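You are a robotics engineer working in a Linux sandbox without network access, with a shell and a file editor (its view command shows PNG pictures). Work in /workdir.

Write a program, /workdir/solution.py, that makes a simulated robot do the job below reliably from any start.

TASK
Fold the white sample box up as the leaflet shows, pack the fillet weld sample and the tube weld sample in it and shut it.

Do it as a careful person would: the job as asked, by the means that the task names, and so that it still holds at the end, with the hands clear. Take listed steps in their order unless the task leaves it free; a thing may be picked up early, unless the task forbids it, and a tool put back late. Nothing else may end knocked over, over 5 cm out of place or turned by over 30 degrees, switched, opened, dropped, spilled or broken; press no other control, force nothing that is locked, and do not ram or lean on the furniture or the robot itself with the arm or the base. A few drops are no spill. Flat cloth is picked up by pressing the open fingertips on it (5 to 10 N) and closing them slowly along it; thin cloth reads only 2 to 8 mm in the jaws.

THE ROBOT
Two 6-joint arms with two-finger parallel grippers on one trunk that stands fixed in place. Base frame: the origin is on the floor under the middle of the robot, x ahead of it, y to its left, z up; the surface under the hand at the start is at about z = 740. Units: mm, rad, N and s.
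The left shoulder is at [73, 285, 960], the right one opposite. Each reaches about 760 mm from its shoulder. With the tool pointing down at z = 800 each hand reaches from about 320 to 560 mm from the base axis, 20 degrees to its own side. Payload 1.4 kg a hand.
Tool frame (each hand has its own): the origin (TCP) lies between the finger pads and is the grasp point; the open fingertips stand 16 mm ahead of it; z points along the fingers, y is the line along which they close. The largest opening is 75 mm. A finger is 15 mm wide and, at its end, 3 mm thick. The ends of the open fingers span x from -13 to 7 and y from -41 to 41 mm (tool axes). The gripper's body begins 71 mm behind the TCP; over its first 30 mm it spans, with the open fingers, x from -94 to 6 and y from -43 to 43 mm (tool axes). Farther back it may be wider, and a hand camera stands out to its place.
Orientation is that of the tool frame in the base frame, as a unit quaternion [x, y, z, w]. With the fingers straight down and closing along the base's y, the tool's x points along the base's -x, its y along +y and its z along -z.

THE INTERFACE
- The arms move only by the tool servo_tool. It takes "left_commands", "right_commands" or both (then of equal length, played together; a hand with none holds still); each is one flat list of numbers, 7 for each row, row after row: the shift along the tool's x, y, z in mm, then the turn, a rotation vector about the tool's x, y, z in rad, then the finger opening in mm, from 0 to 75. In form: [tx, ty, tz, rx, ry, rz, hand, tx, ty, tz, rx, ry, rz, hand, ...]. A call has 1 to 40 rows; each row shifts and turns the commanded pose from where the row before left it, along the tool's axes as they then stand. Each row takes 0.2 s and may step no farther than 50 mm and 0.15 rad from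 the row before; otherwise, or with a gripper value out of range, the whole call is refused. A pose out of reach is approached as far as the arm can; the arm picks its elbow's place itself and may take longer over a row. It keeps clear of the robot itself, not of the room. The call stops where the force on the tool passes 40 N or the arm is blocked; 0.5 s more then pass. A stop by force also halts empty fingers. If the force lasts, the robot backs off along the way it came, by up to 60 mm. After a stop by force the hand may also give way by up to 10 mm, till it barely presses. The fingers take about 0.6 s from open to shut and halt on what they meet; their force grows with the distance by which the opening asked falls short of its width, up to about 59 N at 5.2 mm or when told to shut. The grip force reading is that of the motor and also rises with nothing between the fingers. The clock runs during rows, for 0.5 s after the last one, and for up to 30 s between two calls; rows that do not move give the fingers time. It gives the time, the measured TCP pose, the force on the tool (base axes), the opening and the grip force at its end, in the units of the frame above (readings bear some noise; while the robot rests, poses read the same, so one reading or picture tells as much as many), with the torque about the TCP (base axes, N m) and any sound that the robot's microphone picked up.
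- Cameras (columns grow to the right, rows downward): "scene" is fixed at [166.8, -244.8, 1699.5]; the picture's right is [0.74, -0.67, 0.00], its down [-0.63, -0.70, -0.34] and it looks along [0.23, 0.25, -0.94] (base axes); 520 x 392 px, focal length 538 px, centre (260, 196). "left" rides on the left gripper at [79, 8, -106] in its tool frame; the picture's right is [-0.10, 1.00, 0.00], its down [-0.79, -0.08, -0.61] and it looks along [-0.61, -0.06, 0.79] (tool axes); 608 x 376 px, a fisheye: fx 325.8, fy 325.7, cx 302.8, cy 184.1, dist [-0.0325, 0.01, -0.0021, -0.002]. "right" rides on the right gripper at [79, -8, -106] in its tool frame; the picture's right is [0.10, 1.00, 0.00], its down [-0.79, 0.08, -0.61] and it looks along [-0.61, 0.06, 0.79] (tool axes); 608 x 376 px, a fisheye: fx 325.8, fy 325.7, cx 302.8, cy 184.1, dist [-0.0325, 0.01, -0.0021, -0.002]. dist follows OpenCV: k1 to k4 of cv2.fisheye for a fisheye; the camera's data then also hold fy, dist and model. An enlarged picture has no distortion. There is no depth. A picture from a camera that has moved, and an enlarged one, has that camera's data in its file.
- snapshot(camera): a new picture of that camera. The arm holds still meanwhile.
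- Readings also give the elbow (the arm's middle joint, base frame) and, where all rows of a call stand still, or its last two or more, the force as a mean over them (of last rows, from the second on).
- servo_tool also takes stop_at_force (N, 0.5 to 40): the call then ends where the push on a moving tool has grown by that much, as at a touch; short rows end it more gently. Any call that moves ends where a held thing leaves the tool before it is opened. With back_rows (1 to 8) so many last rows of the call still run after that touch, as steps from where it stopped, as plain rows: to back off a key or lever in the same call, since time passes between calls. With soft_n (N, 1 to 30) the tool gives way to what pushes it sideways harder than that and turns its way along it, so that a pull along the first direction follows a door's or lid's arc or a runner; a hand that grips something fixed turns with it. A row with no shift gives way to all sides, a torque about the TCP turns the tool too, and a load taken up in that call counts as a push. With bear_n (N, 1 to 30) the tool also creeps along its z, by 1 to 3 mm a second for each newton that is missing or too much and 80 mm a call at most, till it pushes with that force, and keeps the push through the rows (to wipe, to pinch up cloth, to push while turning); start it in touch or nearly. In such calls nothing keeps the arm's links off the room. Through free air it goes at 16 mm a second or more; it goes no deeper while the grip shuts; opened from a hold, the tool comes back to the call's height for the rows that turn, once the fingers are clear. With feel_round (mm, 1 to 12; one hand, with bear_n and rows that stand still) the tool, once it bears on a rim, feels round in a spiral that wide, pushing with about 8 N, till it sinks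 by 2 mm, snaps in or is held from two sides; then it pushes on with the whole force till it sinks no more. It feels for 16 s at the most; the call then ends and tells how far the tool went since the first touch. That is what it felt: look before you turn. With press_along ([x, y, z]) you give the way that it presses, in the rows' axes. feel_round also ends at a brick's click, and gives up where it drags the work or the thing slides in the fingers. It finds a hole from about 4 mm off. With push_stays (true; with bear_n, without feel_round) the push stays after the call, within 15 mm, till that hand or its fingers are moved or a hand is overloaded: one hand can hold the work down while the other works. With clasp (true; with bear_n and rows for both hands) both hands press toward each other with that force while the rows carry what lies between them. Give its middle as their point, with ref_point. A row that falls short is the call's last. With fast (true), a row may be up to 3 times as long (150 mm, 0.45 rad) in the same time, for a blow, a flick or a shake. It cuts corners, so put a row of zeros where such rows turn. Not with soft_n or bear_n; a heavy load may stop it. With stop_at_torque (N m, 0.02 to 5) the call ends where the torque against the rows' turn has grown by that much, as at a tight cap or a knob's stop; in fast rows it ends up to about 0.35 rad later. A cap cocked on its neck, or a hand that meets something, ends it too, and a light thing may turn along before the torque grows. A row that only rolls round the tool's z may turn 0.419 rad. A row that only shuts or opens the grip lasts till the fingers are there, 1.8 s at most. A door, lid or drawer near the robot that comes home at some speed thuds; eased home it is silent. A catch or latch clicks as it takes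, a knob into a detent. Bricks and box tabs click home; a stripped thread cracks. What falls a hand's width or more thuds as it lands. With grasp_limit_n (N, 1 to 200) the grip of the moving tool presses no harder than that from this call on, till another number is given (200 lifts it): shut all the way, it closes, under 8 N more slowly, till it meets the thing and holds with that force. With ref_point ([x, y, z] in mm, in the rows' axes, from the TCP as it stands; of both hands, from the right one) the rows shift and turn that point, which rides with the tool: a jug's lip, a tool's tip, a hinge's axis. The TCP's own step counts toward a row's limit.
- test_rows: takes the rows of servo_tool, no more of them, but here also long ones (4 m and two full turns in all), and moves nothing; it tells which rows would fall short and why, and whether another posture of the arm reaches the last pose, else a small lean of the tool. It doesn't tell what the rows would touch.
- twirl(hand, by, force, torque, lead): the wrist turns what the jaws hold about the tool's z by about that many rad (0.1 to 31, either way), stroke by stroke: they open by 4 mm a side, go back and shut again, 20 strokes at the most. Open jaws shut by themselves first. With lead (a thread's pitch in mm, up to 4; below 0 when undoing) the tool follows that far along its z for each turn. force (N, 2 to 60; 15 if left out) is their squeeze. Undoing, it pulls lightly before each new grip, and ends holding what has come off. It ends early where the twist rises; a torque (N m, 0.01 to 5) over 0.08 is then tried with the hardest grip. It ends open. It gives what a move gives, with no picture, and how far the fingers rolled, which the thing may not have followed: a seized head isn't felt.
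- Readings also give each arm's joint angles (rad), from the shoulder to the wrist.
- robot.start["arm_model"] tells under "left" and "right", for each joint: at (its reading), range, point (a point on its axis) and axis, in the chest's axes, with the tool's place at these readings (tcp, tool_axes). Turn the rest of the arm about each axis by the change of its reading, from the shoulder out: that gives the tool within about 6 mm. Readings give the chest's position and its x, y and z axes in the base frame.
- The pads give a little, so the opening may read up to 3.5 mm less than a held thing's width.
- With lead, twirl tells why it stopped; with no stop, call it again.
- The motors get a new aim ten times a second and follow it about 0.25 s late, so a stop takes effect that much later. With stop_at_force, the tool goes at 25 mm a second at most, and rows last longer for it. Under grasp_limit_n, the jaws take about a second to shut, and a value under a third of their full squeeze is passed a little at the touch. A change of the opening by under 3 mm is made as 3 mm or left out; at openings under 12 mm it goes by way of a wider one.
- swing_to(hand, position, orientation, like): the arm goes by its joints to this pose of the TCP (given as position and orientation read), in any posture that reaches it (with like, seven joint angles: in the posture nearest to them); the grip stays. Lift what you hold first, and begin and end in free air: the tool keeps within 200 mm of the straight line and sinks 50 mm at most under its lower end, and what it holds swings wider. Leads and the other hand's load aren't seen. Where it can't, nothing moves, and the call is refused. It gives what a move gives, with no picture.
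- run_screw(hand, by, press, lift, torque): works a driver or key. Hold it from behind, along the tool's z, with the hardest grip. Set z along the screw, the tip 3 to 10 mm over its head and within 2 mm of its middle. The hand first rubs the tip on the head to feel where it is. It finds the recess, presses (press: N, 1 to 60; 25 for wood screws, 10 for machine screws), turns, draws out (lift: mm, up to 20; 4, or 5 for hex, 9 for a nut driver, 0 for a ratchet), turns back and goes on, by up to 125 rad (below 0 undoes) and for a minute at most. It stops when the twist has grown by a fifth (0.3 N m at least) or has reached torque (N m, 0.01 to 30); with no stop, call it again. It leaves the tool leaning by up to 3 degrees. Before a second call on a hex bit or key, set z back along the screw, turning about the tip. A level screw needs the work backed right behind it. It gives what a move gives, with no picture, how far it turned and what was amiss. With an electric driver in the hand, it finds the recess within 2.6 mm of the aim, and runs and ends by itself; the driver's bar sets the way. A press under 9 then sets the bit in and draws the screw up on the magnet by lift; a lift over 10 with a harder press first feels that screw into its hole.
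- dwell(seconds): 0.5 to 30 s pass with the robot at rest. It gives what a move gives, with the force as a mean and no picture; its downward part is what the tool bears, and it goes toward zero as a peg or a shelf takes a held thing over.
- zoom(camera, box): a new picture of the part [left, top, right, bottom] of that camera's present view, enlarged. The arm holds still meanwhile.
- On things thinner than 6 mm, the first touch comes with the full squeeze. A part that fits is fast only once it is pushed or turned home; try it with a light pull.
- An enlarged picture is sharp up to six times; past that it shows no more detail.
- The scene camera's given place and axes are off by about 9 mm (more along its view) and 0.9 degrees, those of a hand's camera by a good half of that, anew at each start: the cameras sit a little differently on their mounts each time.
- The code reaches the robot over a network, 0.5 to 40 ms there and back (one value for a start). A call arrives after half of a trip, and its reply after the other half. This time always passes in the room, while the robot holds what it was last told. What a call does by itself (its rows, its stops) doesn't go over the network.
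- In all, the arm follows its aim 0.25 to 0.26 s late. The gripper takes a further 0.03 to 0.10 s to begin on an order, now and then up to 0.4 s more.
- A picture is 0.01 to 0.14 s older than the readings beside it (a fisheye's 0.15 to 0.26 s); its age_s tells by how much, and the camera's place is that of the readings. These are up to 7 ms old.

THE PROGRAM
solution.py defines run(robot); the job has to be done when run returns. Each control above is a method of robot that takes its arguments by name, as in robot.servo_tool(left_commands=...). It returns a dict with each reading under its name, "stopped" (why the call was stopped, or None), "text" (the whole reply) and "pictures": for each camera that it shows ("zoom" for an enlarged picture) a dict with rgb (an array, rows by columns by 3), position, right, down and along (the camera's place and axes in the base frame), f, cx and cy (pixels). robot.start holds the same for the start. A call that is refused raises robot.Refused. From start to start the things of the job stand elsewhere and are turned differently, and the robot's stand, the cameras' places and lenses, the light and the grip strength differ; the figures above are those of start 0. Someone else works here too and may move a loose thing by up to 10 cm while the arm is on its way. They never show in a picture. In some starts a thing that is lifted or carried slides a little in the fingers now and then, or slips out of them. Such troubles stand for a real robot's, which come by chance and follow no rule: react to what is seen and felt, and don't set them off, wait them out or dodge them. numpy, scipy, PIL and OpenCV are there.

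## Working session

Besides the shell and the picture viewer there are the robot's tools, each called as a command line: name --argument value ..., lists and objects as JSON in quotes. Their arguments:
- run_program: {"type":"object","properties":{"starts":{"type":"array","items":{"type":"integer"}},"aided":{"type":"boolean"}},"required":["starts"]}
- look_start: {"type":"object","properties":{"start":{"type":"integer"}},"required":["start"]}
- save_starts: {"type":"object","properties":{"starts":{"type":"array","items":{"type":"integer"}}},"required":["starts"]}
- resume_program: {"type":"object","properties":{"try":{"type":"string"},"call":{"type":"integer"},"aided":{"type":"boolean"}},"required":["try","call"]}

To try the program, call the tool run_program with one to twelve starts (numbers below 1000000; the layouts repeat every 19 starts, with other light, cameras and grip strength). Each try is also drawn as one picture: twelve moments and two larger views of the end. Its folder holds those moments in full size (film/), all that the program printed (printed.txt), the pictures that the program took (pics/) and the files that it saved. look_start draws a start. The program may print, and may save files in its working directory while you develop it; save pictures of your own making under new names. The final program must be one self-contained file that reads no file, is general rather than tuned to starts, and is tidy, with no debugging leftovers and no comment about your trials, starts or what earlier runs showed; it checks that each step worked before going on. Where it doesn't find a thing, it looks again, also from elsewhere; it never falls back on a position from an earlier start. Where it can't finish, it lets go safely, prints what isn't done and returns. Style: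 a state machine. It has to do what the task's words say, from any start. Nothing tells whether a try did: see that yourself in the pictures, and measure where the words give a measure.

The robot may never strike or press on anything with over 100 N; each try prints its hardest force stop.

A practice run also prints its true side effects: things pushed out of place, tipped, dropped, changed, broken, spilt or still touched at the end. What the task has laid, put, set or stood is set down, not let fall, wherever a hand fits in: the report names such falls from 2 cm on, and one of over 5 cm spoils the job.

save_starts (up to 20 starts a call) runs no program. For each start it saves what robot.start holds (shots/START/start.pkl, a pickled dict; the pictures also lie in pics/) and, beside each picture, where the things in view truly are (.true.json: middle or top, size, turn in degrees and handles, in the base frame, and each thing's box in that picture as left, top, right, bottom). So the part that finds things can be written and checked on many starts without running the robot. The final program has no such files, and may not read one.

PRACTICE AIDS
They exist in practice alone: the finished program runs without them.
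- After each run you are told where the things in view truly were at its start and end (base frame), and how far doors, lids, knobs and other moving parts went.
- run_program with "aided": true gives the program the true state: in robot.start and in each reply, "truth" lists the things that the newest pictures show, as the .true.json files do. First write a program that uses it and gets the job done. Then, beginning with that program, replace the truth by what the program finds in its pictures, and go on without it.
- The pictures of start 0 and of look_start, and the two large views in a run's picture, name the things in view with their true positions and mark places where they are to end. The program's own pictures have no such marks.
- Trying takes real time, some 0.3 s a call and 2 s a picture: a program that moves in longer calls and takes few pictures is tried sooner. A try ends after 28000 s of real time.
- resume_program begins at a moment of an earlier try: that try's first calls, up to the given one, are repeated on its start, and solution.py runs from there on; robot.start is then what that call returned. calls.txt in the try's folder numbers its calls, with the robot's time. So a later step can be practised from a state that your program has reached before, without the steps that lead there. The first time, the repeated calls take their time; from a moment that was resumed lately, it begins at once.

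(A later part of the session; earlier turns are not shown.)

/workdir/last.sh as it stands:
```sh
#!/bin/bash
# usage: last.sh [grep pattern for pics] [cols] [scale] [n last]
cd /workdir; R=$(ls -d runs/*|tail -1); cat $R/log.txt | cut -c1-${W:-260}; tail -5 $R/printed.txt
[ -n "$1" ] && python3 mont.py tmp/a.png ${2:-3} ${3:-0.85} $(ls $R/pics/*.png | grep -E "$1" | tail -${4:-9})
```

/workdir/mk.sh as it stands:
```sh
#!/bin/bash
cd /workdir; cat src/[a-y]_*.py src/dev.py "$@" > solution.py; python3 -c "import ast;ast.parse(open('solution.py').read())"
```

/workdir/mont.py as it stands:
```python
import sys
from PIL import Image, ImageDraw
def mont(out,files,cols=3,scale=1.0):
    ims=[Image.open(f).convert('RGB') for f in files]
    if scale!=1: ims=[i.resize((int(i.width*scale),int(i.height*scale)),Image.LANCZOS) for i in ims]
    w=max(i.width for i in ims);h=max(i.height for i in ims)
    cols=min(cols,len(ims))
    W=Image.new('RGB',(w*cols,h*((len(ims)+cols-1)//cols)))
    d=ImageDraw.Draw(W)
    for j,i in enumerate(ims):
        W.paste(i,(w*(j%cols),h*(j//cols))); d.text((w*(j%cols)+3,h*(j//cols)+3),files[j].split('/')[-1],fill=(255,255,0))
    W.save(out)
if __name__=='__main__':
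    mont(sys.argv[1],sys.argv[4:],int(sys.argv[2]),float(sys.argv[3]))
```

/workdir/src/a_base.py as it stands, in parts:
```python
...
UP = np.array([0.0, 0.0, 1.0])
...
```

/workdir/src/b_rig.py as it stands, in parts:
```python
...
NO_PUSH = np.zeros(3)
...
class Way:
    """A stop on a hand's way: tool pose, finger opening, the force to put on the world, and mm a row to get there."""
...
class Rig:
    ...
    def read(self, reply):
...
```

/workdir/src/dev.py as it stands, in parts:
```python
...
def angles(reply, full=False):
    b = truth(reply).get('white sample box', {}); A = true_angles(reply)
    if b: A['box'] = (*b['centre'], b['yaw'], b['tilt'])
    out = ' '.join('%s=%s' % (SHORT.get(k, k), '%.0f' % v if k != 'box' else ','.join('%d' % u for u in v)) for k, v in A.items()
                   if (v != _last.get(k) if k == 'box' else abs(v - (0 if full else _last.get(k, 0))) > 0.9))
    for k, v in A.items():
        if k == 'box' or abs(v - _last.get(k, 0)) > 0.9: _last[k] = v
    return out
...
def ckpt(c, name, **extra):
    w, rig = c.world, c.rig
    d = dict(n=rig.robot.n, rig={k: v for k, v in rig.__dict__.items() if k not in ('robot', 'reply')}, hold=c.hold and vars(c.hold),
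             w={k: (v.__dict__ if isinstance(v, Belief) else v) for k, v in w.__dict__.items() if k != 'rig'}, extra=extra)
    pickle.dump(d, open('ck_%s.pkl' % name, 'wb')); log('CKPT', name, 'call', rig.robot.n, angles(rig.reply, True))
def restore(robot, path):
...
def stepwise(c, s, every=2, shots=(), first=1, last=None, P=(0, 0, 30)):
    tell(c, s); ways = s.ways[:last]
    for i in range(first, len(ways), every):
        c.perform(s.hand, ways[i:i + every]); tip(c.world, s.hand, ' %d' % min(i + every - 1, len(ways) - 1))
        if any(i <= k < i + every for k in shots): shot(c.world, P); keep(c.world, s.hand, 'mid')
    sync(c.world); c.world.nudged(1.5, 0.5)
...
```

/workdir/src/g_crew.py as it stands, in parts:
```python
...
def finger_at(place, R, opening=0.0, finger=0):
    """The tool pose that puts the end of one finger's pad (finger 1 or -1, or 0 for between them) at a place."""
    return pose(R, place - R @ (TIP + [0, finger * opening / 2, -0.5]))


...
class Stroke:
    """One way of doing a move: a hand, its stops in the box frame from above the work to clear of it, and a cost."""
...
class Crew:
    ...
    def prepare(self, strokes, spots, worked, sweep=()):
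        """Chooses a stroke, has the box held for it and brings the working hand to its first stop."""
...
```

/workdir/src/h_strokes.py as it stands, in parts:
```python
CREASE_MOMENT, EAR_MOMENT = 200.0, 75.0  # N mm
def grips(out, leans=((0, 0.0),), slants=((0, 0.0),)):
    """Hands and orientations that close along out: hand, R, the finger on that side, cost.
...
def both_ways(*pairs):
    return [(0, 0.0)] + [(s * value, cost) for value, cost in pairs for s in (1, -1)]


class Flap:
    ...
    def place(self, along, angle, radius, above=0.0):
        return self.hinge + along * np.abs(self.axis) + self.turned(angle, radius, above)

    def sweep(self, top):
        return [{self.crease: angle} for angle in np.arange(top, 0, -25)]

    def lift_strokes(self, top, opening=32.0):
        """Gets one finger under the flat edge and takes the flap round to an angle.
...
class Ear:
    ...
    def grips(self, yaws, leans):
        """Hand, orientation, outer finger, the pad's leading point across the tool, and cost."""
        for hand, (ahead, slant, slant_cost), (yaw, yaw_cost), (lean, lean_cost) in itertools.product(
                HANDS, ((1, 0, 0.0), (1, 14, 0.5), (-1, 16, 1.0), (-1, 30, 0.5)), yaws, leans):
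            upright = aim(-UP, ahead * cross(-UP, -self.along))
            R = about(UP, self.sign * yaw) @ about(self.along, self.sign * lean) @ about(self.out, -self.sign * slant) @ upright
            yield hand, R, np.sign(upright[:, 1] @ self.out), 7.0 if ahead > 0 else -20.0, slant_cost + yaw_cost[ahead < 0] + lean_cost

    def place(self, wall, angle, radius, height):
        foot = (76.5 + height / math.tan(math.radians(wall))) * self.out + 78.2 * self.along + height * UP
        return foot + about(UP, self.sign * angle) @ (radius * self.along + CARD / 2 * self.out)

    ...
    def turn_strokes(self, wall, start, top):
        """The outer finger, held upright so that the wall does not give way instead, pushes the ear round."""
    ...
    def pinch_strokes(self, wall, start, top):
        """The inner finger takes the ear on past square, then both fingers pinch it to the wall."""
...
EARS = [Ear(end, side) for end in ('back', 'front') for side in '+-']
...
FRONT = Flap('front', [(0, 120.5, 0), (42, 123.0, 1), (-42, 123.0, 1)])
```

```bash
cd /workdir && cat src/h_strokes.py src/dev.py exp7.py viz.py t14.py
```

```text
CREASE_MOMENT, EAR_MOMENT = 200.0, 75.0  # N mm


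def grips(out, leans=((0, 0.0),), slants=((0, 0.0),)):
    """Hands and orientations that close along out: hand, R, the finger on that side, cost.

    With a lean the fingertips lead against out; with a slant they lead sideways."""
    across = cross(out, UP)
    for hand in HANDS:
        for finger in (1, -1):
            for lean, lean_cost in leans:
                for slant, slant_cost in slants:
                    yield hand, about(across, -lean) @ about(out, slant) @ aim(-UP, finger * out), finger, lean_cost + slant_cost


def both_ways(*pairs):
    return [(0, 0.0)] + [(s * value, cost) for value, cost in pairs for s in (1, -1)]


class Flap:
    """Panels that turn about a crease on the table; places are (along the crease, from the crease to the edge, cost)."""

    def __init__(self, crease, places):
        point, axis = PANELS[crease][1:3]
        self.crease, self.places = crease, places
        self.hinge, self.axis = np.array([*point, CARD / 2]), np.array([*axis, 0.0])
        self.out = cross(UP, self.axis)
        self.panels = [name for name in NAMES if moved_by(crease, name)]

    def turned(self, angle, outward, upward):
        return about(self.axis, angle) @ (outward * self.out + upward * UP)

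    def place(self, along, angle, radius, above=0.0):
        return self.hinge + along * np.abs(self.axis) + self.turned(angle, radius, above)

    def sweep(self, top):
        return [{self.crease: angle} for angle in np.arange(top, 0, -25)]

    def lift_strokes(self, top, opening=32.0):
        """Gets one finger under the flat edge and takes the flap round to an angle.

        One corner of the pad lifts the cut edge a little by friction while the finger rocks, so that its other corner
        stays low and can be turned in under the card."""
        strokes = []
        across = cross(self.out, UP)
        for (hand, upright, finger, _), rock, (along, length, cost) in itertools.product(grips(self.out), (1, -1), self.places):
            def way(angle, radius, above, push, pace, yaw=9, lean=7, slant=-3):
                R = about(UP, -rock * yaw) @ about(across, -lean) @ about(self.out, -rock * slant) @ upright
                place = self.place(along, angle, radius, above - CARD / 2) - rock * 4 * R @ upright.T @ across
                return Way(finger_at(place, R, opening, finger), opening, push, pace)

            def flat(reach, height, inward=0.0, upward=0.0, pace=4.0, **turn):
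                return way(0, length + reach, height, self.turned(0, -inward, upward), pace, **turn)

            first = CREASE_MOMENT / length * min(1.0, 7 / length / math.radians(12))
            ways = [flat(6, 45), flat(6, 10, pace=15), flat(5, 0, 0, -1), flat(0, 0, 2, -0.5), flat(-1, 0, 2.5, -1),
                    flat(-1, 0, 2.5, -2.5), flat(-2, 0, 4, -2), flat(-2, 4, 4.5, 0, slant=9), flat(-2, 8, 4.5, first, slant=21),
                    flat(-2, 8, 4.5, first, slant=21, yaw=-3)]
            ways += self.carry(length, math.degrees(13 / length), top, lambda *stop: way(*stop, yaw=-2, lean=11, slant=21))
            strokes.append(Stroke(hand, ways, cost, check=11))
        return strokes

    def carry(self, length, start, top, way):
        """The stops that take the flap from one angle up to another with a finger behind it, and ease it back."""
        def radius(angle):
            return length - np.interp(angle, (0, 45, 90, 140), (3, 13, 16, 21))

        def push(angle):
            along_arc = self.turned(angle, 0, CREASE_MOMENT / radius(angle))
            inward = self.turned(0, -1.2 * CREASE_MOMENT / length, 0.6 * CREASE_MOMENT / length)
            return along_arc + np.interp(angle, (15, 80), (1, 0)) * (inward - along_arc)

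        ways = [way(a, radius(a), 0, push(a), 5 if a < 30 else 8) for a in np.linspace(start, top, 2 + int((top - start) / 14))]
        back = rest_after(top) - 14
        ways += [way(a, radius(a) + 2, 0, push(a) * (a - back) / (top - back) * 0.6, 14) for a in np.linspace(top, back, 4)[1:]]
        clear = way(back, length + 8, 0, NO_PUSH, 14)
        return ways + [clear, Way(pose(p=35 * UP) @ clear.T, clear.opening)]


def rest_after(angle):
    """Where a crease comes to rest after it was bent this far."""
    return max(0.57 * (angle - 12), angle - 63, 0.0)


class Ear:
    """An ear on a standing side wall, and finger poses about its crease."""

    def __init__(self, end, side):
        self.name, self.wall = f'{end} ear{side}', 'side' + side
        self.out = np.array([1.0 if side == '+' else -1.0, 0.0, 0.0])
        self.along = np.array([0.0, 1.0 if end == 'back' else -1.0, 0.0])
        self.sign = dot(cross(self.out, self.along), UP)

    def grips(self, yaws, leans):
        """Hand, orientation, outer finger, the pad's leading point across the tool, and cost."""
        for hand, (ahead, slant, slant_cost), (yaw, yaw_cost), (lean, lean_cost) in itertools.product(
                HANDS, ((1, 0, 0.0), (1, 14, 0.5), (-1, 16, 1.0), (-1, 30, 0.5)), yaws, leans):
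            upright = aim(-UP, ahead * cross(-UP, -self.along))
            R = about(UP, self.sign * yaw) @ about(self.along, self.sign * lean) @ about(self.out, -self.sign * slant) @ upright
            yield hand, R, np.sign(upright[:, 1] @ self.out), 7.0 if ahead > 0 else -20.0, slant_cost + yaw_cost[ahead < 0] + lean_cost

    def place(self, wall, angle, radius, height):
        foot = (76.5 + height / math.tan(math.radians(wall))) * self.out + 78.2 * self.along + height * UP
        return foot + about(UP, self.sign * angle) @ (radius * self.along + CARD / 2 * self.out)

    def push(self, angle, radius):
        return about(UP, self.sign * angle) @ self.out * -EAR_MOMENT / radius

    def turn_strokes(self, wall, start, top):
        """The outer finger, held upright so that the wall does not give way instead, pushes the ear round."""
        strokes = []
        for hand, R, finger, edge, cost in self.grips(((0, (0, 4)), (-25, (1, 99)), (25, (0, 0)), (45, (1, 1))), [(0, 0)]):
            def way(wall, angle, strength=0.0, off=0.0, rise=0.0, pace=8.0):
                place = self.place(wall, angle, 33, 42) + off * about(UP, self.sign * angle) @ self.out + rise * UP
                return Way(pose(R, place - R @ [edge, finger * 31, -6]), 62.0, strength * self.push(angle, 33), pace)

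            back = rest_after(top) - 10
            ways = [way(wall, start, 0, 18, 55), way(wall, start, 0, 18, pace=14), way(90, start + 5, 0.7, pace=5)]
            ways += [way(88, a, 1.0) for a in np.linspace(start + 20, top, 5)]
            ways += [way(80, (top + back) / 2, 0.5, pace=12), way(wall, back, 0, 6, pace=12), way(wall, back, 0, 6, 55, 16)]
            strokes.append(Stroke(hand, ways, cost))
        return [s for s in strokes if s.cost < 50]

    def pinch_strokes(self, wall, start, top):
        """The inner finger takes the ear on past square, then both fingers pinch it to the wall."""
        strokes = []
        for hand, R, finger, edge, cost in self.grips(((0, (0, 0)), (-18, (0, 0)), (15, (2, 2))), both_ways((11, 2.0))):
            def way(place, opening, push=NO_PUSH, pace=8.0):
                return Way(pose(R, place - R @ [edge, -finger * opening / 2, -6]), opening, push, pace)

            def round_by(wall, angle, strength=0.0, off=0.0, rise=0.0, pace=8.0):
                place = self.place(wall, angle, 36, 44) + off * about(UP, self.sign * angle) @ self.out + rise * UP
                return way(place, np.interp(angle, (30, 80), (24, 58)), strength * self.push(angle, 36), pace)

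            first = min(start, 70)
            tip = self.place(88, top, 46, 44)
            ways = [round_by(wall, first, 0, 22, 55), round_by(wall, first, 0, 22, pace=14), round_by(85, first + 10, 0.5, 4)]
            ways += [round_by(85, a, 1.0) for a in np.linspace(first + 25, 125, 3)]
            gap = 79.5 - tip @ self.out
            ways += [way(tip - 8 * self.out, gap + 16, -self.along + 0.7 * self.out, 5)] + 2 * [way(tip, gap, -0.7 * self.along, 3)]
            ways += [round_by(80, 125, 0.5), round_by(wall, 95), round_by(wall, 75, 0, 5), round_by(wall, 75, 0, 5, 55, 16)]
            strokes.append(Stroke(hand, ways, cost))
        return strokes


EARS = [Ear(end, side) for end in ('back', 'front') for side in '+-']
SIDES = {s: Flap('side' + s, [(0, 58.5, 0.5), (28, 58.5, 0), (-28, 58.5, 0), (55, 58.5, 1), (-55, 58.5, 1)]) for s in '+-'}
FRONT = Flap('front', [(0, 120.5, 0), (42, 123.0, 1), (-42, 123.0, 1)])


import pickle
LOG = []
_f = open('log.txt', 'w')
np.set_printoptions(precision=1, suppress=True, linewidth=200)
X, Y = np.eye(3)[:2]
def log(*a):
    print(*a, file=_f, flush=True)
def truth(reply):
    return {t['name'].replace('white sample box ', ''): t for t in reply.get('truth', [])}
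TN={'side+':'right side','side-':'left side','back ear+':'right back ear','back ear-':'left back ear','front ear+':'right front ear','front ear-':'left front ear','front':'front wall','top':'wall top','inner':'inner wall','back':'back wall','lid':'lid','wing+':'right lid wing','wing-':'left lid wing','flap':'lid flap'}
SHORT={'side+':'S+','side-':'S-','back ear+':'be+','back ear-':'be-','front ear+':'fe+','front ear-':'fe-','front':'F','top':'T','inner':'I','back':'B','lid':'L','wing+':'w+','wing-':'w-','flap':'fl'}
def true_angles(reply):
    th = truth(reply)
    return {k: th[v]['now'] for k, v in TN.items() if v in th}
_last = {}
def angles(reply, full=False):
    b = truth(reply).get('white sample box', {}); A = true_angles(reply)
    if b: A['box'] = (*b['centre'], b['yaw'], b['tilt'])
    out = ' '.join('%s=%s' % (SHORT.get(k, k), '%.0f' % v if k != 'box' else ','.join('%d' % u for u in v)) for k, v in A.items()
                   if (v != _last.get(k) if k == 'box' else abs(v - (0 if full else _last.get(k, 0))) > 0.9))
    for k, v in A.items():
        if k == 'box' or abs(v - _last.get(k, 0)) > 0.9: _last[k] = v
    return out
def keep(w, cam, tag, pic=None):
    rig = w.rig
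    p = rig.snap(cam) if pic is None else pic
    LOG.append(dict(tag=tag, cam=cam, pic=p, at=dict(rig.at), width=dict(rig.width), truth=truth(rig.reply), x=w.belief.x.copy(), P=w.belief.P.copy(), last_look=dict(w.last_look)))
    pickle.dump(LOG[-1], open('d%03d_%s.pkl' % (rig.robot.n, cam), 'wb'))
    return p
def zoom_at(rig, P, half=45):
    c = rig.__dict__.get('scene_data')
    d = np.asarray(P) - c['position']; u = c['cx'] + c['f'] * (d @ c['right']) / (d @ c['along']); v = c['cy'] + c['f'] * (d @ c['down']) / (d @ c['along'])
    half = half * c['f'] / np.linalg.norm(d)
    u = np.clip(u, half, 520 - half); v = np.clip(v, half * .75, 392 - half * .75)
    return rig.zoom('scene', [u - half, v - half * .75, u + half, v + half * .75])
def seed(w, reply, sig=1.0):
    th = truth(reply); b = th['white sample box']
    for i, (v, s) in enumerate(zip((b['centre'][0], b['centre'][1], math.radians(b['yaw'])), (sig, sig, 0.01 * sig))): w.belief.loosen(i, s, v)
    for k, v in TN.items():
        if v in th: w.expect(k, th[v]['now'], 1.0)
def sync(w):
    for k, v in true_angles(w.rig.reply).items(): w.expect(k, v, 1.0)
def look(w, h, reaches=(20,) + SETTLE, tag=''):
    p = keep(w, h, tag); sync(w)
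    v = w.view(h, p); before = w.tool(h)[:3, 3] if h != 'scene' else 0
    r = w.fit([v], w.belief, reaches=reaches)
    if r.share > 0.4: w.belief = r
    b = truth(w.rig.reply).get('white sample box')
    log('  look', w.rig.robot.n, h, tag, 'share %.2f seen %d' % (r.share, r.seen.sum()), 'moved', (w.tool(h)[:3, 3] - before) if h != 'scene' else '',
        'boxerr', w.belief.x[:3] * [1, 1, 57.3] - [*b['centre'][:2], b['yaw']] if b else '')
    return p
World.look = look
def lean(toward, deg, cam_dir):
    a, c = math.radians(toward), math.radians(cam_dir)
    R = aim([0, 0, -1], [math.sin(c), -math.cos(c), 0])
    return rot(np.array([math.sin(a), -math.cos(a), 0]) * math.radians(deg)) @ R
def calibrate(c):
    w, rig = c.world, c.rig
    rig.play({h: rig.track(h, [Way(STANDBY[h])]) for h in HANDS})
    rig.scene_data = {k: v for k, v in keep(w, 'scene', 'scene').items() if k != 'rgb'}
    for h in HANDS:
        s = SIDE[h]
        for i, (p, cd) in enumerate([((20, 0, 130), 180 - 40 * s), ((10, 60 * s, 50), 180 - 90 * s), ((-30, -20, 50), 180)]):
            c.travel(h, w.box @ finger_at(np.array(p, float), lean(0, 0, cd)), 75.0)
            pic = look(w, h, (40, 30, 20) + SETTLE)
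            if i == 0: log('tips', w.see_fingertips(h, pic))
        c.withdraw(h)
class Rec:
    def __init__(self, robot, n=0):
        self.r, self.n, self.start, self.Refused = robot, n, robot.start, robot.Refused
    def __getattr__(self, name):
        f = getattr(self.r, name)
        def call(**k):
            out = f(**k); self.n += 1
            odd = [l for l in out['text'].split('\n') if not l.startswith(('time_s', 'left_', 'right_', 'chest', 'left joints allow', 'right joints allow', 'truth', 'picture', 'stops so far')) and l.strip()]
            if name not in ('snapshot', 'zoom', 'test_rows') and (out.get('stopped') or odd): log('   !! call', self.n, name, out.get('stopped'), '::', ' | '.join(odd)[:400])
            return out
        return call
def ckpt(c, name, **extra):
    w, rig = c.world, c.rig
    d = dict(n=rig.robot.n, rig={k: v for k, v in rig.__dict__.items() if k not in ('robot', 'reply')}, hold=c.hold and vars(c.hold),
             w={k: (v.__dict__ if isinstance(v, Belief) else v) for k, v in w.__dict__.items() if k != 'rig'}, extra=extra)
    pickle.dump(d, open('ck_%s.pkl' % name, 'wb')); log('CKPT', name, 'call', rig.robot.n, angles(rig.reply, True))
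def restore(robot, path):
    import glob
    run, name = path.split('/')
    d = pickle.load(open(glob.glob('/workdir/runs/%s*/ck_%s.pkl' % (run, name))[0], 'rb'))
    rig = Rig.__new__(Rig); rig.__dict__.update(d['rig']); rig.robot = Rec(robot, d['n']); rig.reply = robot.start
    w = World(rig); b = d['w'].pop('belief'); w.__dict__.update(d['w']); w.belief.__dict__.update(b)
    c = Crew(w)
    if d['hold']: c.hold = Hold(None, None); c.hold.__dict__.update(d['hold'])
    return c, w, rig
def begin(robot):
    rig = Rig(Rec(robot)); w = World(rig); seed(w, robot.start); c = Crew(w)
    return c, w, rig
def tip(w, h, tag='', finger=0):
    rig = w.rig; R = w.box[:3, :3]
    log(tag, h[0], 'tip', apply(inv(w.box) @ w.tool(h), TIP + [0, finger * rig.width[h] / 2, -.5]), 'w %.0f' % rig.width[h], 'miss', (rig.miss(h) @ R).round().astype(int), 'felt', (rig.felt(h) @ R).round().astype(int), '|', angles(rig.reply))
def shot(w, P=(0, 0, 30), half=170):
    keep(w, 'scene', 'z', zoom_at(w.rig, apply(w.box, P), half))
def tell(c, s):
    T = s.ways[2].T; h = c.hold
    log('stroke %s z%s x%s' % (s.hand, (T[:3, 2] * 10).round().astype(int), (T[:3, 0] * 10).round().astype(int)), 'hold %s z%s felt %s' % (apply(h.T, TIP)[:2].round(), (h.T[:3, 2] * 10).round().astype(int), c.rig.felt(h.hand).round()) if h else '')
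def stepwise(c, s, every=2, shots=(), first=1, last=None, P=(0, 0, 30)):
    tell(c, s); ways = s.ways[:last]
    for i in range(first, len(ways), every):
        c.perform(s.hand, ways[i:i + every]); tip(c.world, s.hand, ' %d' % min(i + every - 1, len(ways) - 1))
        if any(i <= k < i + every for k in shots): shot(c.world, P); keep(c.world, s.hand, 'mid')
    sync(c.world); c.world.nudged(1.5, 0.5)
def tipzoom(w, h, finger, half=24):
    cam = Camera(w.rig.snap(h)) if not hasattr(w, 'cam_' + h) else getattr(w, 'cam_' + h); setattr(w, 'cam_' + h, cam)
    u, v = cam.pixels(apply(inv(w.true_mount(h, w.belief.x)), [6, finger * w.rig.width[h] / 2, 12]))
    w.rig.zoom(h, [u - half * 1.6, v - half, u + half * 1.6, v + half])


def run(robot):
    c, w, rig = restore(robot, '017/cal')
    for s, sg in (('+', 1), ('-', -1)):
        F = SIDES[s]; spots = [(-sg * x, y, abs(y) / 40) for x in (5, 35) for y in (-60, -30, 0, 30, 60)]
        stepwise(c, c.prepare(F.lift_strokes(140), spots, F.panels, F.sweep(140)), 5, shots=(20,))
        ckpt(c, 'side' + s)
    for e in EARS:
        n = e.name; spots = [(-e.out[0] * x, -e.along[1] * y, y / 60) for x in (-20, 10, 35) for y in (20, 55, 105)]
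        stepwise(c, c.prepare(e.turn_strokes(w.angles[e.wall], w.angles[n], 100), spots, [n, e.wall], [{n: a} for a in (45, 90)]), 3)
        stepwise(c, c.prepare(e.pinch_strokes(w.angles[e.wall], w.angles[n], 155), spots, [n, e.wall], [{n: a} for a in (90, 150)]), 3, shots=(8,))
        ckpt(c, n.replace(' ', ''))
import sys,pickle,glob,re
src=''.join(open(f).read() for f in sorted(glob.glob('/workdir/src/[a-y]_*.py')))
exec(compile(src,'lib','exec'))
np.set_printoptions(precision=1,suppress=True,linewidth=200)
TN={'side+':'right side','side-':'left side','back ear+':'right back ear','back ear-':'left back ear','front ear+':'right front ear','front ear-':'left front ear','front':'front wall','top':'wall top','inner':'inner wall','back':'back wall','lid':'lid','wing+':'right lid wing','wing-':'left lid wing','flap':'lid flap'}
def tstate(th):
    b=th['white sample box']
    return pose(rot([0,0,math.radians(b['yaw'])]),[*b['centre'][:2],740]),{k:th[v]['now'] for k,v in TN.items() if v in th}
def draw(cam,CB,ang,img=None,col=(0,255,0),s=1):
    """CB: box -> camera"""
    if img is None: img=cv2.resize(cam.rgb,None,fx=s,fy=s,interpolation=cv2.INTER_CUBIC)
    for n,T in panel_poses(ang).items():
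        o=np.array(PANELS[n][3]);M=CB@T
        z=1.5*np.sign(inv(M)[2,3])
        pts=np.concatenate([np.linspace(o[i],o[(i+1)%len(o)],12) for i in range(len(o))])
        P=apply(M,np.c_[pts,np.full(len(pts),z)])
        uv=(cam.pixels(P)+.5)*s-.5
        if (P[:,2]>-20).all(): cv2.polylines(img,[np.round(uv*16).astype(np.int32)],True,col,1,cv2.LINE_AA,4)
    return img
def sheet(ims,cols,out='/workdir/tmp/a.png',scale=1,labels=None):
    h=max(i.shape[0] for i in ims);w=max(i.shape[1] for i in ims);cols=min(cols,len(ims))
    W=np.zeros((h*((len(ims)+cols-1)//cols),w*cols,3),np.uint8)
    for j,i in enumerate(ims):
        W[h*(j//cols):h*(j//cols)+i.shape[0],w*(j%cols):w*(j%cols)+i.shape[1]]=i
        if labels: cv2.putText(W,str(labels[j]),(w*(j%cols)+4,h*(j//cols)+16),0,0.55,(255,255,0),1,cv2.LINE_AA)
    if scale!=1: W=cv2.resize(W,None,fx=scale,fy=scale,interpolation=cv2.INTER_AREA)
    cv2.imwrite(out,W[...,::-1])
exec(open('viz.py').read())
import time
class R0: at={h:np.eye(4) for h in HANDS}
w=World(R0());c=Crew(w)
X,Y=np.eye(3)[:2]
def desc(r):
    cost,s,h=r
    if s is None: return 'NONE'
    T=s.ways[2].T
    return '%.0f %s z%s x%s'%(cost,s.hand[0],(T[:3,2]*10).round().astype(int),(T[:3,0]*10).round().astype(int))+(' hold %s z%s'%(apply(h.T,TIP)[:2].round(),(h.T[:3,2]*10).round().astype(int)) if h else '')
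def jobs():
    A={}
    for s,sg in (('+',1),('-',-1)):
        F=SIDES[s];spots=[(-sg*x,y,abs(y)/40) for x in (5,35) for y in (-60,-30,0,30,60)]
        yield 'raise'+s,dict(A),(F.lift_strokes(140),spots,F.panels,F.sweep(140))
        A['side'+s]=70
    for e in EARS:
        n=e.name;spots=[(-e.out[0]*x,-e.along[1]*y,y/60) for x in (-20,10,35) for y in (20,55,105)]
        yield n+'1',dict(A),(e.turn_strokes(70,0,100),spots,[n,e.wall],[{n:a} for a in (45,90)])
        A[n]=50
        yield n+'2',dict(A),(e.pinch_strokes(70,50,155),spots,[n,e.wall],[{n:a} for a in (90,150)])
        A[n]=90
    spots=[(x,y,0) for x in (-25,0,25) for y in (-30,10,45)]
    yield 'raiseF',dict(A),(FRONT.lift_strokes(88),spots,FRONT.panels,FRONT.sweep(88))
if __name__=='__main__':
    w.belief.x[:3]=[float(sys.argv[1]),float(sys.argv[2]),math.radians(float(sys.argv[3]))]
    for n,A,args in jobs():
        w.belief.x[ANGLES]=[A.get(k,0) for k in CREASES];t=time.time()
        print(n,desc(c.choose(*args)),'%.1fs'%(time.time()-t))
def why(name):
    for n,A,args in jobs():
        if n!=name: continue
        w.belief.x[ANGLES]=[A.get(k,0) for k in CREASES];rows=[]
        for s in args[0]:
            p=c.poses(s.hand,s.ways);B=w.box
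            asked=loaded(s.hand,p.q,np.array([x.push for x in s.ways])@B[:3,:3].T)
            parts=dict(bend=np.degrees(np.minimum(p.q[:,2],asked[:,2])-FOREARM_BEND)-5,turn=spare_turn(p.q),turnA=spare_turn(asked)+4,trunk=trunk_gap(p.read)-3,trunkA=trunk_gap(p.asked)-3,card=p.gap_to(c.card(args[2]),12))
            T=s.ways[2].T
            rows.append((-min(v.min() for v in parts.values()),'%s z%s x%s '%(s.hand[0],(T[:3,2]*10).round().astype(int),(T[:3,0]*10).round().astype(int))+' '.join('%s %.0f@%d'%(k,v.min(),v.argmin()) for k,v in parts.items() if v.min()<25)))
        for r in sorted(rows)[:5]: print(r[1])
if len(sys.argv)>4: why(sys.argv[4])
```

resume_program --try "017_start1" --call 16 --aided true

```text
start 1: the program crashed; ended at 155 s after 60 calls; force stops 0; side effects: sample box is still touched; picture: runs/024_start1/film.png
truly, at the start (base frame, mm): white sample box middle [375.0, 14.0, 741.0], turned 35.0 degrees; fillet weld sample middle [452.0, -250.0, 749.0], turned 143.0 degrees; white sample box inside top [374.0, 16.0, 743.0], turned 35.0 degrees; tube weld sample middle [317.0, -239.0, 751.0], turned -115.0 degrees; white sample box left back ear middle [227.0, 41.0, 741.0], turned to 0.0 degrees (shut 90.0, open 0.0); white sample box back wall middle [311.0, 105.0, 741.0], turned to -0.0 degrees (shut 90.0, open 0.0); white sample box left side middle [289.0, -47.0, 741.0], turned to -0.0 degrees (shut 90.0, open 0.0); white sample box left lid wing middle [171.0, 139.0, 741.0], turned to 0.0 degrees (shut 90.0, open 0.0); white sample box lid middle [249.0, 191.0, 741.0], turned to 0.0 degrees (shut 90.0, open 0.0); white sample box right back ear middle [398.0, 163.0, 741.0], turned to 0.0 degrees (shut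 90.0, open 0.0); white sample box left front ear middle [351.0, -134.0, 741.0], turned to -0.0 degrees (shut 90.0, open 0.0); white sample box right side middle [461.0, 76.0, 741.0], turned to -0.0 degrees (shut 90.0, open 0.0); white sample box front wall middle [439.0, -76.0, 741.0], turned to -0.0 degrees (shut 90.0, open 0.0); white sample box right lid wing middle [324.0, 248.0, 741.0], turned to 0.0 degrees (shut 90.0, open 0.0); white sample box wall top middle [458.0, -102.0, 741.0], turned to -0.0 degrees (shut 90.0, open 0.0); white sample box inner wall middle [476.0, -128.0, 741.0], turned to -0.0 degrees (shut 90.0, open 0.0)
truly, at the end (base frame, mm): white sample box middle [370.0, 14.0, 741.0], turned 38.0 degrees; fillet weld sample middle [452.0, -250.0, 749.0], turned 143.0 degrees; white sample box inside top [369.0, 15.0, 743.0], turned 38.0 degrees; tube weld sample middle [317.0, -239.0, 751.0], turned -115.0 degrees; white sample box left back ear middle [262.0, 50.0, 777.0], turned to 55.5 degrees (shut 90.0, open 0.0); white sample box front wall middle [438.0, -74.0, 742.0], turned to 0.3 degrees (shut 90.0, open 0.0); white sample box wall top middle [458.0, -100.0, 742.0], turned to -0.0 degrees (shut 90.0, open 0.0); white sample box back wall middle [303.0, 102.0, 741.0], turned to 0.0 degrees (shut 90.0, open 0.0); white sample box right front ear middle [506.0, -17.0, 768.0], turned to -1.1 degrees (shut 90.0, open 0.0); white sample box left front ear middle [367.0, -125.0, 769.0], turned to -0.7 degrees (shut 90.0, open 0.0); white sample box right side middle [440.0, 68.0, 768.0], turned to 66.4 degrees (shut 90.0, open 0.0); white sample box left side middle [302.0, -39.0, 769.0], turned to 69.6 degrees (shut 90.0, open 0.0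); white sample box right back ear middle [370.0, 115.0, 780.0], turned to 85.8 degrees (shut 90.0, open 0.0); white sample box inner wall middle [477.0, -125.0, 742.0], turned to -0.0 degrees (shut 90.0, open 0.0); white sample box lid middle [238.0, 185.0, 741.0], turned to -0.0 degrees (shut 90.0, open 0.0); white sample box left lid wing middle [162.0, 130.0, 742.0], turned to 0.2 degrees (shut 90.0, open 0.0)
truly, parts that move: white sample box left back ear turns from 90 (shut) to 0 (open) degrees: 0 at the start, -7.5 to 98.3 on the way, 55.5 at the end; white sample box back wall turns from 90 (shut) to 0 (open) degrees: -0 at the start, -0.3 to -0 on the way, 0 at the end; white sample box left side turns from 90 (shut) to 0 (open) degrees: -0 at the start, -0 to 138.6 on the way, 69.6 at the end; white sample box left lid wing turns from 90 (shut) to 0 (open) degrees: 0 at the start, 0 to 0.2 on the way, 0.2 at the end; white sample box lid turns from 90 (shut) to 0 (open) degrees: 0 at the start, 0 to 0.2 on the way, -0 at the end; white sample box right back ear turns from 90 (shut) to 0 (open) degrees: 0 at the start, -2.5 to 155.9 on the way, 85.8 at the end; white sample box left front ear turns from 90 (shut) to 0 (open) degrees: -0 at the start, -7.6 to -0 on the way, -0.7 at the end; white sample box right side turns from 90 (shut) to 0 (open) degrees: -0 at the start, -0 to 135.9 on the way, 66.4 at the end
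Traceback (most recent call last):
  File "solution.py", line 1375, in run
    stepwise(c, c.prepare(e.pinch_strokes(w.angles[e.wall], w.angles[n], 155), spots, [n, e.wall], [{n: a} for a in (90, 150)]), 3, shots=(8,))
                ~~~~~~~~~^^^^^^^^^^^^^^^^^^^^^^^^^^^^^^^^^^^^^^^^^^^^^^^^^^^^^^^^^^^^^^^^^^^^^^^^^^^^^^^^^^^^^^^^^^^^^^^^^^^^^^
  File "solution.py", line 1080, in prepare
    raise Trouble(f'no room to work on the {worked[0]}')
<run_path>.Trouble: no room to work on the back ear-
```

```bash
cd /workdir && W=170 ./last.sh "zoom|left|right" 4 0.6 16 | grep -v 'look.*share 0.[89]' | head -60
```

```text
stroke left z[ -1   1 -10] x[ 2 10  1] hold [-35. -30.] z[  3   0 -10] felt [ -0.  -1. -16.]
 5 l tip [118.7  33.7   4.5] w 32 miss [ 0  1 -2] felt [-2  0 -3] | box=375,14,741,35,0
 10 l tip [115.5  31.6  14.6] w 32 miss [-3  0 -1] felt [-5  0  3] | S+=12 box=374,14,741,36,0
 15 l tip [75.  31.4 50.9] w 32 miss [-3  0 -6] felt [-5 -1  1] | S+=70 box=370,14,741,38,0
 20 l tip [29.9 29.7 33.5] w 32 miss [ 3  1 -5] felt [-3 -1 -7] | S+=136 be+=-2 fe+=-2
 25 l tip [93.4 30.7 96.1] w 32 miss [-1  1  1] felt [ 0  0 -1] | S+=70 be+=-1 fe+=-1
CKPT side+ call 29 S+=70 be+=-1 fe+=-1
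  look 33 left  share 0.68 seen 362 moved [-1.2  1.2  0.3] boxerr [ 2.6 -0.  -0.5]
  look 37 right  share 0.71 seen 220 moved [ 0.2 -0.3 -0.6] boxerr [ 1.2  0.2 -0.5]
stroke right z[  1  -1 -10] x[ 2 10 -1] hold [35.  0.] z[  2  -3 -10] felt [ -0.   0. -18.]
 5 r tip [-119.7  -33.2    4.1] w 32 miss [ 1 -1 -2] felt [ 3  0 -4] | 
 10 r tip [-116.7  -31.5   11.5] w 32 miss [4 0 2] felt [5 0 2] | S-=9
 15 r tip [-75.9 -29.   48.7] w 32 miss [ 4 -2 -4] felt [ 6  0 -1] | S-=74
 20 r tip [-30.  -29.6  36.2] w 32 miss [-2 -2 -8] felt [ 3  0 -5] | S-=139 be-=-7 fe-=-7
 25 r tip [-90.3 -31.2  97.8] w 32 miss [-2  0 -1] felt [ 0  0 -1] | S-=72 be-=-1 fe-=-1
CKPT side- call 44 S+=70 S-=72 be+=-1 fe+=-1
  look 48 right  share 0.69 seen 536 moved [1.1 0.1 0.6] boxerr [ 0.5  1.6 -0.1]
  look 52 left  share 0.79 seen 221 moved [ 0.7 -0.3  0.9] boxerr [ 1.7 -0.  -0.3]
stroke left z[  1  -2 -10] x[-4  9 -3] hold [-35. -55.] z[  2   3 -10] felt [ -0.  -0. -17.]
 3 l tip [ 32.3 105.1  14.9] w 62 miss [3 2 1] felt [-1  0  2] | S+=86 be+=24
 6 l tip [ 24.1 100.1  13.3] w 62 miss [-11 -16   3] felt [-3 -4  1] | S+=94 be+=38 box=370,14,742,38,0
 9 l tip [ 42.9 106.4  15.3] w 61 miss [ 0 -1  0] felt [0 0 0] | S+=80 be+=22 box=371,14,741,38,0
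 10 l tip [ 44.7 104.3  71. ] w 61 miss [-1  1  0] felt [0 0 0] | S+=70 be+=17
stroke left z[ 0 -5 -9] x[ 0  9 -5] hold [-35. -55.] z[  2   3 -10] felt [ -0.  -0. -17.]
 3 l tip [ 69.9 108.2  17.3] w 32 miss [ 3  3 -2] felt [ 0 -2 -2] | S+=90 be+=60
 6 l tip [76.2 38.1 19. ] w 37 miss [-7  4 -3] felt [ 0 -1 -1] | S+=71 be+=156
 9 l tip [85.2 57.7 18.7] w 58 miss [-2  6 -3] felt [ 1  0 -1] | S+=67 be+=137
 12 l tip [88.4 99.3 70.4] w 55 miss [-2 -1  0] felt [ 0  0 -2] | be+=86
CKPT backear+ call 64 S+=66 S-=72 be+=86 fe+=-1
  look 68 right  share 0.51 seen 329 moved [ 0.5 -0.1  0.3] boxerr [-0.1  1.  -0.3]
stroke left z[-4 -4 -9] x[ 6  6 -5] hold [ 10. -55.] z[  2   3 -10] felt [  0.   0. -18.]
 3 l tip [-34.3  86.9  13.9] w 62 miss [-8  4  0] felt [ 1 -1 -3] | S-=85 be-=37
 6 l tip [-18.8  59.8  15.4] w 62 miss [-1  7 -2] felt [ 1 -1  1] | be-=98
 9 l tip [-49.3  91.4  13.8] w 62 miss [ 0 -2  0] felt [ 0  0 -1] | S-=70 be-=56
 10 l tip [-47.4  89.9  68.6] w 62 miss [-2  0  0] felt [-1 -1 -3] | box=370,14,741,38,0
    stepwise(c, c.prepare(e.pinch_strokes(w.angles[e.wall], w.angles[n], 155), spots, [n, e.wall], [{n: a} for a in (90, 150)]), 3, shots=(8,))
                ~~~~~~~~~^^^^^^^^^^^^^^^^^^^^^^^^^^^^^^^^^^^^^^^^^^^^^^^^^^^^^^^^^^^^^^^^^^^^^^^^^^^^^^^^^^^^^^^^^^^^^^^^^^^^^^
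  File "solution.py", line 1080, in prepare
    raise Trouble(f'no room to work on the {worked[0]}')
<run_path>.Trouble: no room to work on the back ear-
```

View /workdir/tmp/a.png

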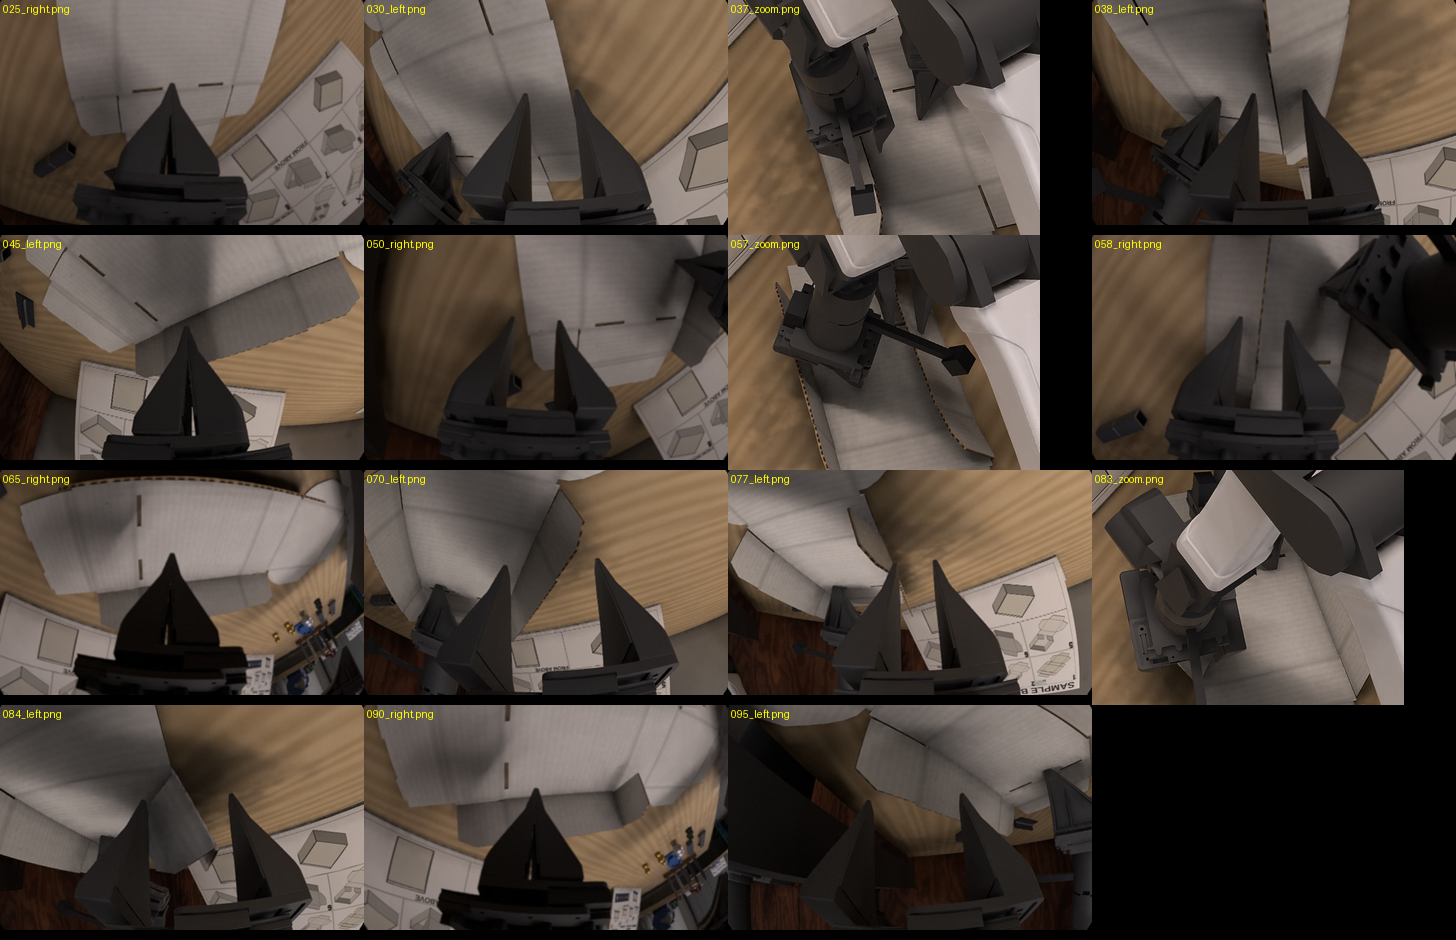

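```bash
cd /workdir && python3 t14.py 370 14 38 "back ear-2"
```

```text
raise+ 7 l z[ -1   1 -10] x[ 2 10  1] hold [-35.   0.] z[  2   3 -10] 1.1s
raise- 7 r z[  1  -1 -10] x[ 2 10 -1] hold [35.  0.] z[  0  -3 -10] 1.7s
back ear+1 9 l z[  1  -2 -10] x[-4  9 -3] hold [ 20. -55.] z[  2   3 -10] 0.7s
back ear+2 7 l z[-2 -5 -9] x[ 3  8 -5] hold [-35. -20.] z[  0   0 -10] 1.7s
back ear-1 15 l z[-4 -4 -9] x[ 6  6 -5] hold [-20. -55.] z[  2   3 -10] 0.7s
back ear-2 36 l z[-2 -2 -9] x[ 2  9 -3] hold [  35. -105.] z[  0   0 -10] 0.4s
front ear+1 9 r z[  1   2 -10] x[4 9 2] hold [ 20. 105.] z[  0  -3 -10] 0.6s
front ear+2 10 r z[  2   0 -10] x[ 0 10  0] hold [ 20. 105.] z[  0  -3 -10] 0.7s
front ear-1 9 r z[  0   0 -10] x[4 9 0] hold [ 10. 105.] z[  0  -3 -10] 0.4s
front ear-2 8 r z[  1   2 -10] x[3 9 2] hold [10. 20.] z[  0   0 -10] 1.3s
raiseF 7 r z[ -1   1 -10] x[-10  -2   1] hold [25. 10.] z[  0   0 -10] 0.7s
l z[-2 -2 -9] x[ 2  9 -3] trunk 1@1 trunkA 1@1
r z[-2 -3 -9] x[-1 10 -3] turn 0@0 turnA 4@0 trunk -6@1 trunkA -6@1
l z[-2 -3 -9] x[-1 10 -3] trunk -7@1 trunkA -7@1
l z[-1 -3 -9] x[-3  9 -3] trunk -7@1 trunkA -8@2
r z[-1 -3 -9] x[-3  9 -3] trunk -6@1 trunkA -9@3
```

```bash
cd /workdir && cat >> src/h_strokes.py <<'EOF'


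def roll_strokes(start):
    """One finger takes the front wall up and its inner wall over the ears; the other backs the wall for the pinch."""
    strokes = []
    out, inward = FRONT.out, -FRONT.out
    for (hand, R, finger, cost), along in itertools.product(
            grips(out, both_ways((10, 2.0)), both_ways((12, 0.5), (24, 2.0))), (0, 18, -18)):
        def way(y, z, opening, push=NO_PUSH, pace=8.0):
            return Way(finger_at(np.array([along, y, z]), R, opening, -finger), opening, push, pace)

        def behind(angle, strength=0.0, off=0.0, rise=0.0, pace=8.0):
            _, y, z = FRONT.place(0, angle, 120.5)
            return way(y - 9 - off, z - 20 + rise, 50.0, strength * inward * CREASE_MOMENT / 110, pace)

        def over(angle, radius, opening=None):
            a = math.radians(angle)
            y, z = -78 + radius * math.sin(a) - 5 * math.cos(a) * (angle < 90), 61 + radius * math.cos(a) + 1.5 * math.sin(a)
            push = (inward * math.cos(a) * (angle < 90) - UP * math.sin(a)) * CREASE_MOMENT / radius
            return way(y, z, y + 83.5 if opening is None else opening, push + inward * 2.5 * (angle >= 90), 5.0)

        ways = [behind(start, 0, 12, 55), behind(start, 0, 12, pace=14)]
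        ways += [behind(a, (a - start) / (90 - start)) for a in np.linspace(start, 90, 4)[1:]]
        ways += [over(a, 42, 56.0) for a in (10, 30, 50, 70, 90)] + [over(a, r) for a, r in ((105, 42), (120, 41), (135, 40), (150, 39), (165, 38))]
        ways += [way(-73.5, 24, 8.0, 3 * inward, 3.0), way(-73.5, 24, 8.0, 5 * inward, 3.0), way(-73.5, 24, 8.0, NO_PUSH, 3.0)]
        ways += [way(-62, 24, 32.0), way(-62, 100, 32.0, pace=16)]
        strokes.append(Stroke(hand, ways, cost + abs(along) / 30))
    return strokes
EOF
python3 - <<'EOF'
import re
s=open('/workdir/t14.py').read()
s=s.replace("if __name__","    A['front']=43\n    yield 'roll',dict(A),(roll_strokes(43),[(x,y,y/100) for x in (-35,0,35) for y in (15,35,55)],FRONT.panels+['front ear+','front ear-'],[{'front':90},{'front':90,'top':90}])\nif __name__")
open('/workdir/t14.py','w').write(s)
EOF
python3 t14.py 370 14 38 roll | tail -7
cat > exp7.py <<'EOF'


def run(robot):
    c, w, rig = restore(robot, '024/backear+')
    for e in EARS[1:]:
        n = e.name; spots = [(-e.out[0] * x, -e.along[1] * y, y / 60) for x in (-20, 10, 35) for y in (20, 55, 105)]
        if e is EARS[1]: stepwise(c, c.prepare(e.turn_strokes(w.angles[e.wall], w.angles[n], 100), spots, [n, e.wall], [{n: a} for a in (45, 90)]), 10)
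        else: stepwise(c, c.prepare(e.pinch_strokes(w.angles[e.wall], w.angles[n], 155), spots, [n, e.wall], [{n: a} for a in (90, 150)]), 2)
        ckpt(c, n.replace(' ', ''))
    spots = [(x, y, 0) for x in (-25, 0, 25) for y in (-30, 10, 45)]
    stepwise(c, c.prepare(FRONT.lift_strokes(88), spots, FRONT.panels, FRONT.sweep(88)), 3, shots=(16,))
    ckpt(c, 'front')
EOF
./mk.sh exp7.py
```

```text
raiseF 7 r z[ -1   1 -10] x[-10  -2   1] hold [25. 10.] z[  0   0 -10] 0.6s
roll 14 r z[ 4  0 -9] x[-9  0 -4] hold [35. 35.] z[  0   0 -10] 1.7s
r z[ 4  0 -9] x[-9  0 -4] 
r z[ 4  2 -9] x[-9  1 -4] 
r z[  2  -2 -10] x[-10   0  -2] 
r z[ 4 -2 -9] x[-9 -1 -4] 
r z[  2   0 -10] x[-10   0  -2] 
```

resume_program --try "024_start1" --call 64 --aided true

```text
start 1: the program crashed; ended at 171 s after 15 calls; force stops 0; side effects: sample box back is still touched; picture: runs/025_start1/film.png
truly, at the start (base frame, mm): white sample box middle [375.0, 14.0, 741.0], turned 35.0 degrees; fillet weld sample middle [452.0, -250.0, 749.0], turned 143.0 degrees; white sample box inside top [374.0, 16.0, 743.0], turned 35.0 degrees; tube weld sample middle [317.0, -239.0, 751.0], turned -115.0 degrees; white sample box left back ear middle [227.0, 41.0, 741.0], turned to 0.0 degrees (shut 90.0, open 0.0); white sample box back wall middle [311.0, 105.0, 741.0], turned to -0.0 degrees (shut 90.0, open 0.0); white sample box left side middle [289.0, -47.0, 741.0], turned to -0.0 degrees (shut 90.0, open 0.0); white sample box left lid wing middle [171.0, 139.0, 741.0], turned to 0.0 degrees (shut 90.0, open 0.0); white sample box lid middle [249.0, 191.0, 741.0], turned to 0.0 degrees (shut 90.0, open 0.0); white sample box right back ear middle [398.0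, 163.0, 741.0], turned to 0.0 degrees (shut 90.0, open 0.0); white sample box left front ear middle [351.0, -134.0, 741.0], turned to -0.0 degrees (shut 90.0, open 0.0); white sample box right side middle [461.0, 76.0, 741.0], turned to -0.0 degrees (shut 90.0, open 0.0); white sample box front wall middle [439.0, -76.0, 741.0], turned to -0.0 degrees (shut 90.0, open 0.0); white sample box right lid wing middle [324.0, 248.0, 741.0], turned to 0.0 degrees (shut 90.0, open 0.0); white sample box wall top middle [458.0, -102.0, 741.0], turned to -0.0 degrees (shut 90.0, open 0.0); white sample box inner wall middle [476.0, -128.0, 741.0], turned to -0.0 degrees (shut 90.0, open 0.0)
truly, at the end (base frame, mm): white sample box middle [370.0, 14.0, 741.0], turned 38.0 degrees; fillet weld sample middle [452.0, -250.0, 749.0], turned 143.0 degrees; white sample box inside top [369.0, 15.0, 743.0], turned 38.0 degrees; tube weld sample middle [317.0, -239.0, 751.0], turned -115.0 degrees; white sample box back wall middle [303.0, 102.0, 741.0], turned to -0.0 degrees (shut 90.0, open 0.0); white sample box right back ear middle [370.0, 115.0, 780.0], turned to 85.8 degrees (shut 90.0, open 0.0); white sample box left back ear middle [262.0, 50.0, 777.0], turned to 55.6 degrees (shut 90.0, open 0.0); white sample box lid middle [238.0, 185.0, 742.0], turned to 0.0 degrees (shut 90.0, open 0.0); white sample box right lid wing middle [311.0, 246.0, 742.0], turned to 0.0 degrees (shut 90.0, open 0.0); white sample box right side middle [440.0, 68.0, 768.0], turned to 66.4 degrees (shut 90.0, open 0.0); white sample box left lid wing middle [161.0, 130.0, 742.0], turned to 0.2 degrees (shut 90.0, open 0.0); white sample box left side middle [302.0, -39.0, 769.0], turned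 to 70.2 degrees (shut 90.0, open 0.0); white sample box lid flap middle [177.0, 265.0, 742.0], turned to 0.0 degrees (shut 90.0, open 0.0); white sample box front wall middle [438.0, -74.0, 742.0], turned to 0.3 degrees (shut 90.0, open 0.0); white sample box right front ear middle [506.0, -17.0, 768.0], turned to -1.1 degrees (shut 90.0, open 0.0); white sample box left front ear middle [367.0, -124.0, 769.0], turned to -0.7 degrees (shut 90.0, open 0.0)
truly, parts that move: white sample box left back ear turns from 90 (shut) to 0 (open) degrees: 0 at the start, -7.5 to 55.7 on the way, 55.6 at the end; white sample box back wall turns from 90 (shut) to 0 (open) degrees: -0 at the start, -0.3 to -0 on the way, -0 at the end; white sample box left side turns from 90 (shut) to 0 (open) degrees: -0 at the start, -0 to 138.6 on the way, 70.2 at the end; white sample box left lid wing turns from 90 (shut) to 0 (open) degrees: 0 at the start, 0 to 0.2 on the way, 0.2 at the end; white sample box lid turns from 90 (shut) to 0 (open) degrees: 0 at the start, 0 to 0.2 on the way, 0 at the end; white sample box right back ear turns from 90 (shut) to 0 (open) degrees: 0 at the start, -2.5 to 155.9 on the way, 85.8 at the end; white sample box left front ear turns from 90 (shut) to 0 (open) degrees: -0 at the start, -7.6 to -0 on the way, -0.7 at the end; white sample box right side turns from 90 (shut) to 0 (open) degrees: -0 at the start, -0 to 135.9 on the way, 66.4 at the end
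Traceback (most recent call last):
  File "solution.py", line 1399, in run
    else: stepwise(c, c.prepare(e.pinch_strokes(w.angles[e.wall], w.angles[n], 155), spots, [n, e.wall], [{n: a} for a in (90, 150)]), 2)
                      ~~~~~~~~~^^^^^^^^^^^^^^^^^^^^^^^^^^^^^^^^^^^^^^^^^^^^^^^^^^^^^^^^^^^^^^^^^^^^^^^^^^^^^^^^^^^^^^^^^^^^^^^^^^^^^^
  File "solution.py", line 1087, in prepare
    self.travel(stroke.hand, self.world.box @ stroke.ways[0].T, stroke.ways[0].opening)
    ~~~~~~~~~~~^^^^^^^^^^^^^^^^^^^^^^^^^^^^^^^^^^^^^^^^^^^^^^^^^^^^^^^^^^^^^^^^^^^^^^^^
  File "solution.py", line 1047, in travel
    raise Trouble(f'no free way for the {hand} hand')
<run_path>.Trouble: no free way for the right hand
```

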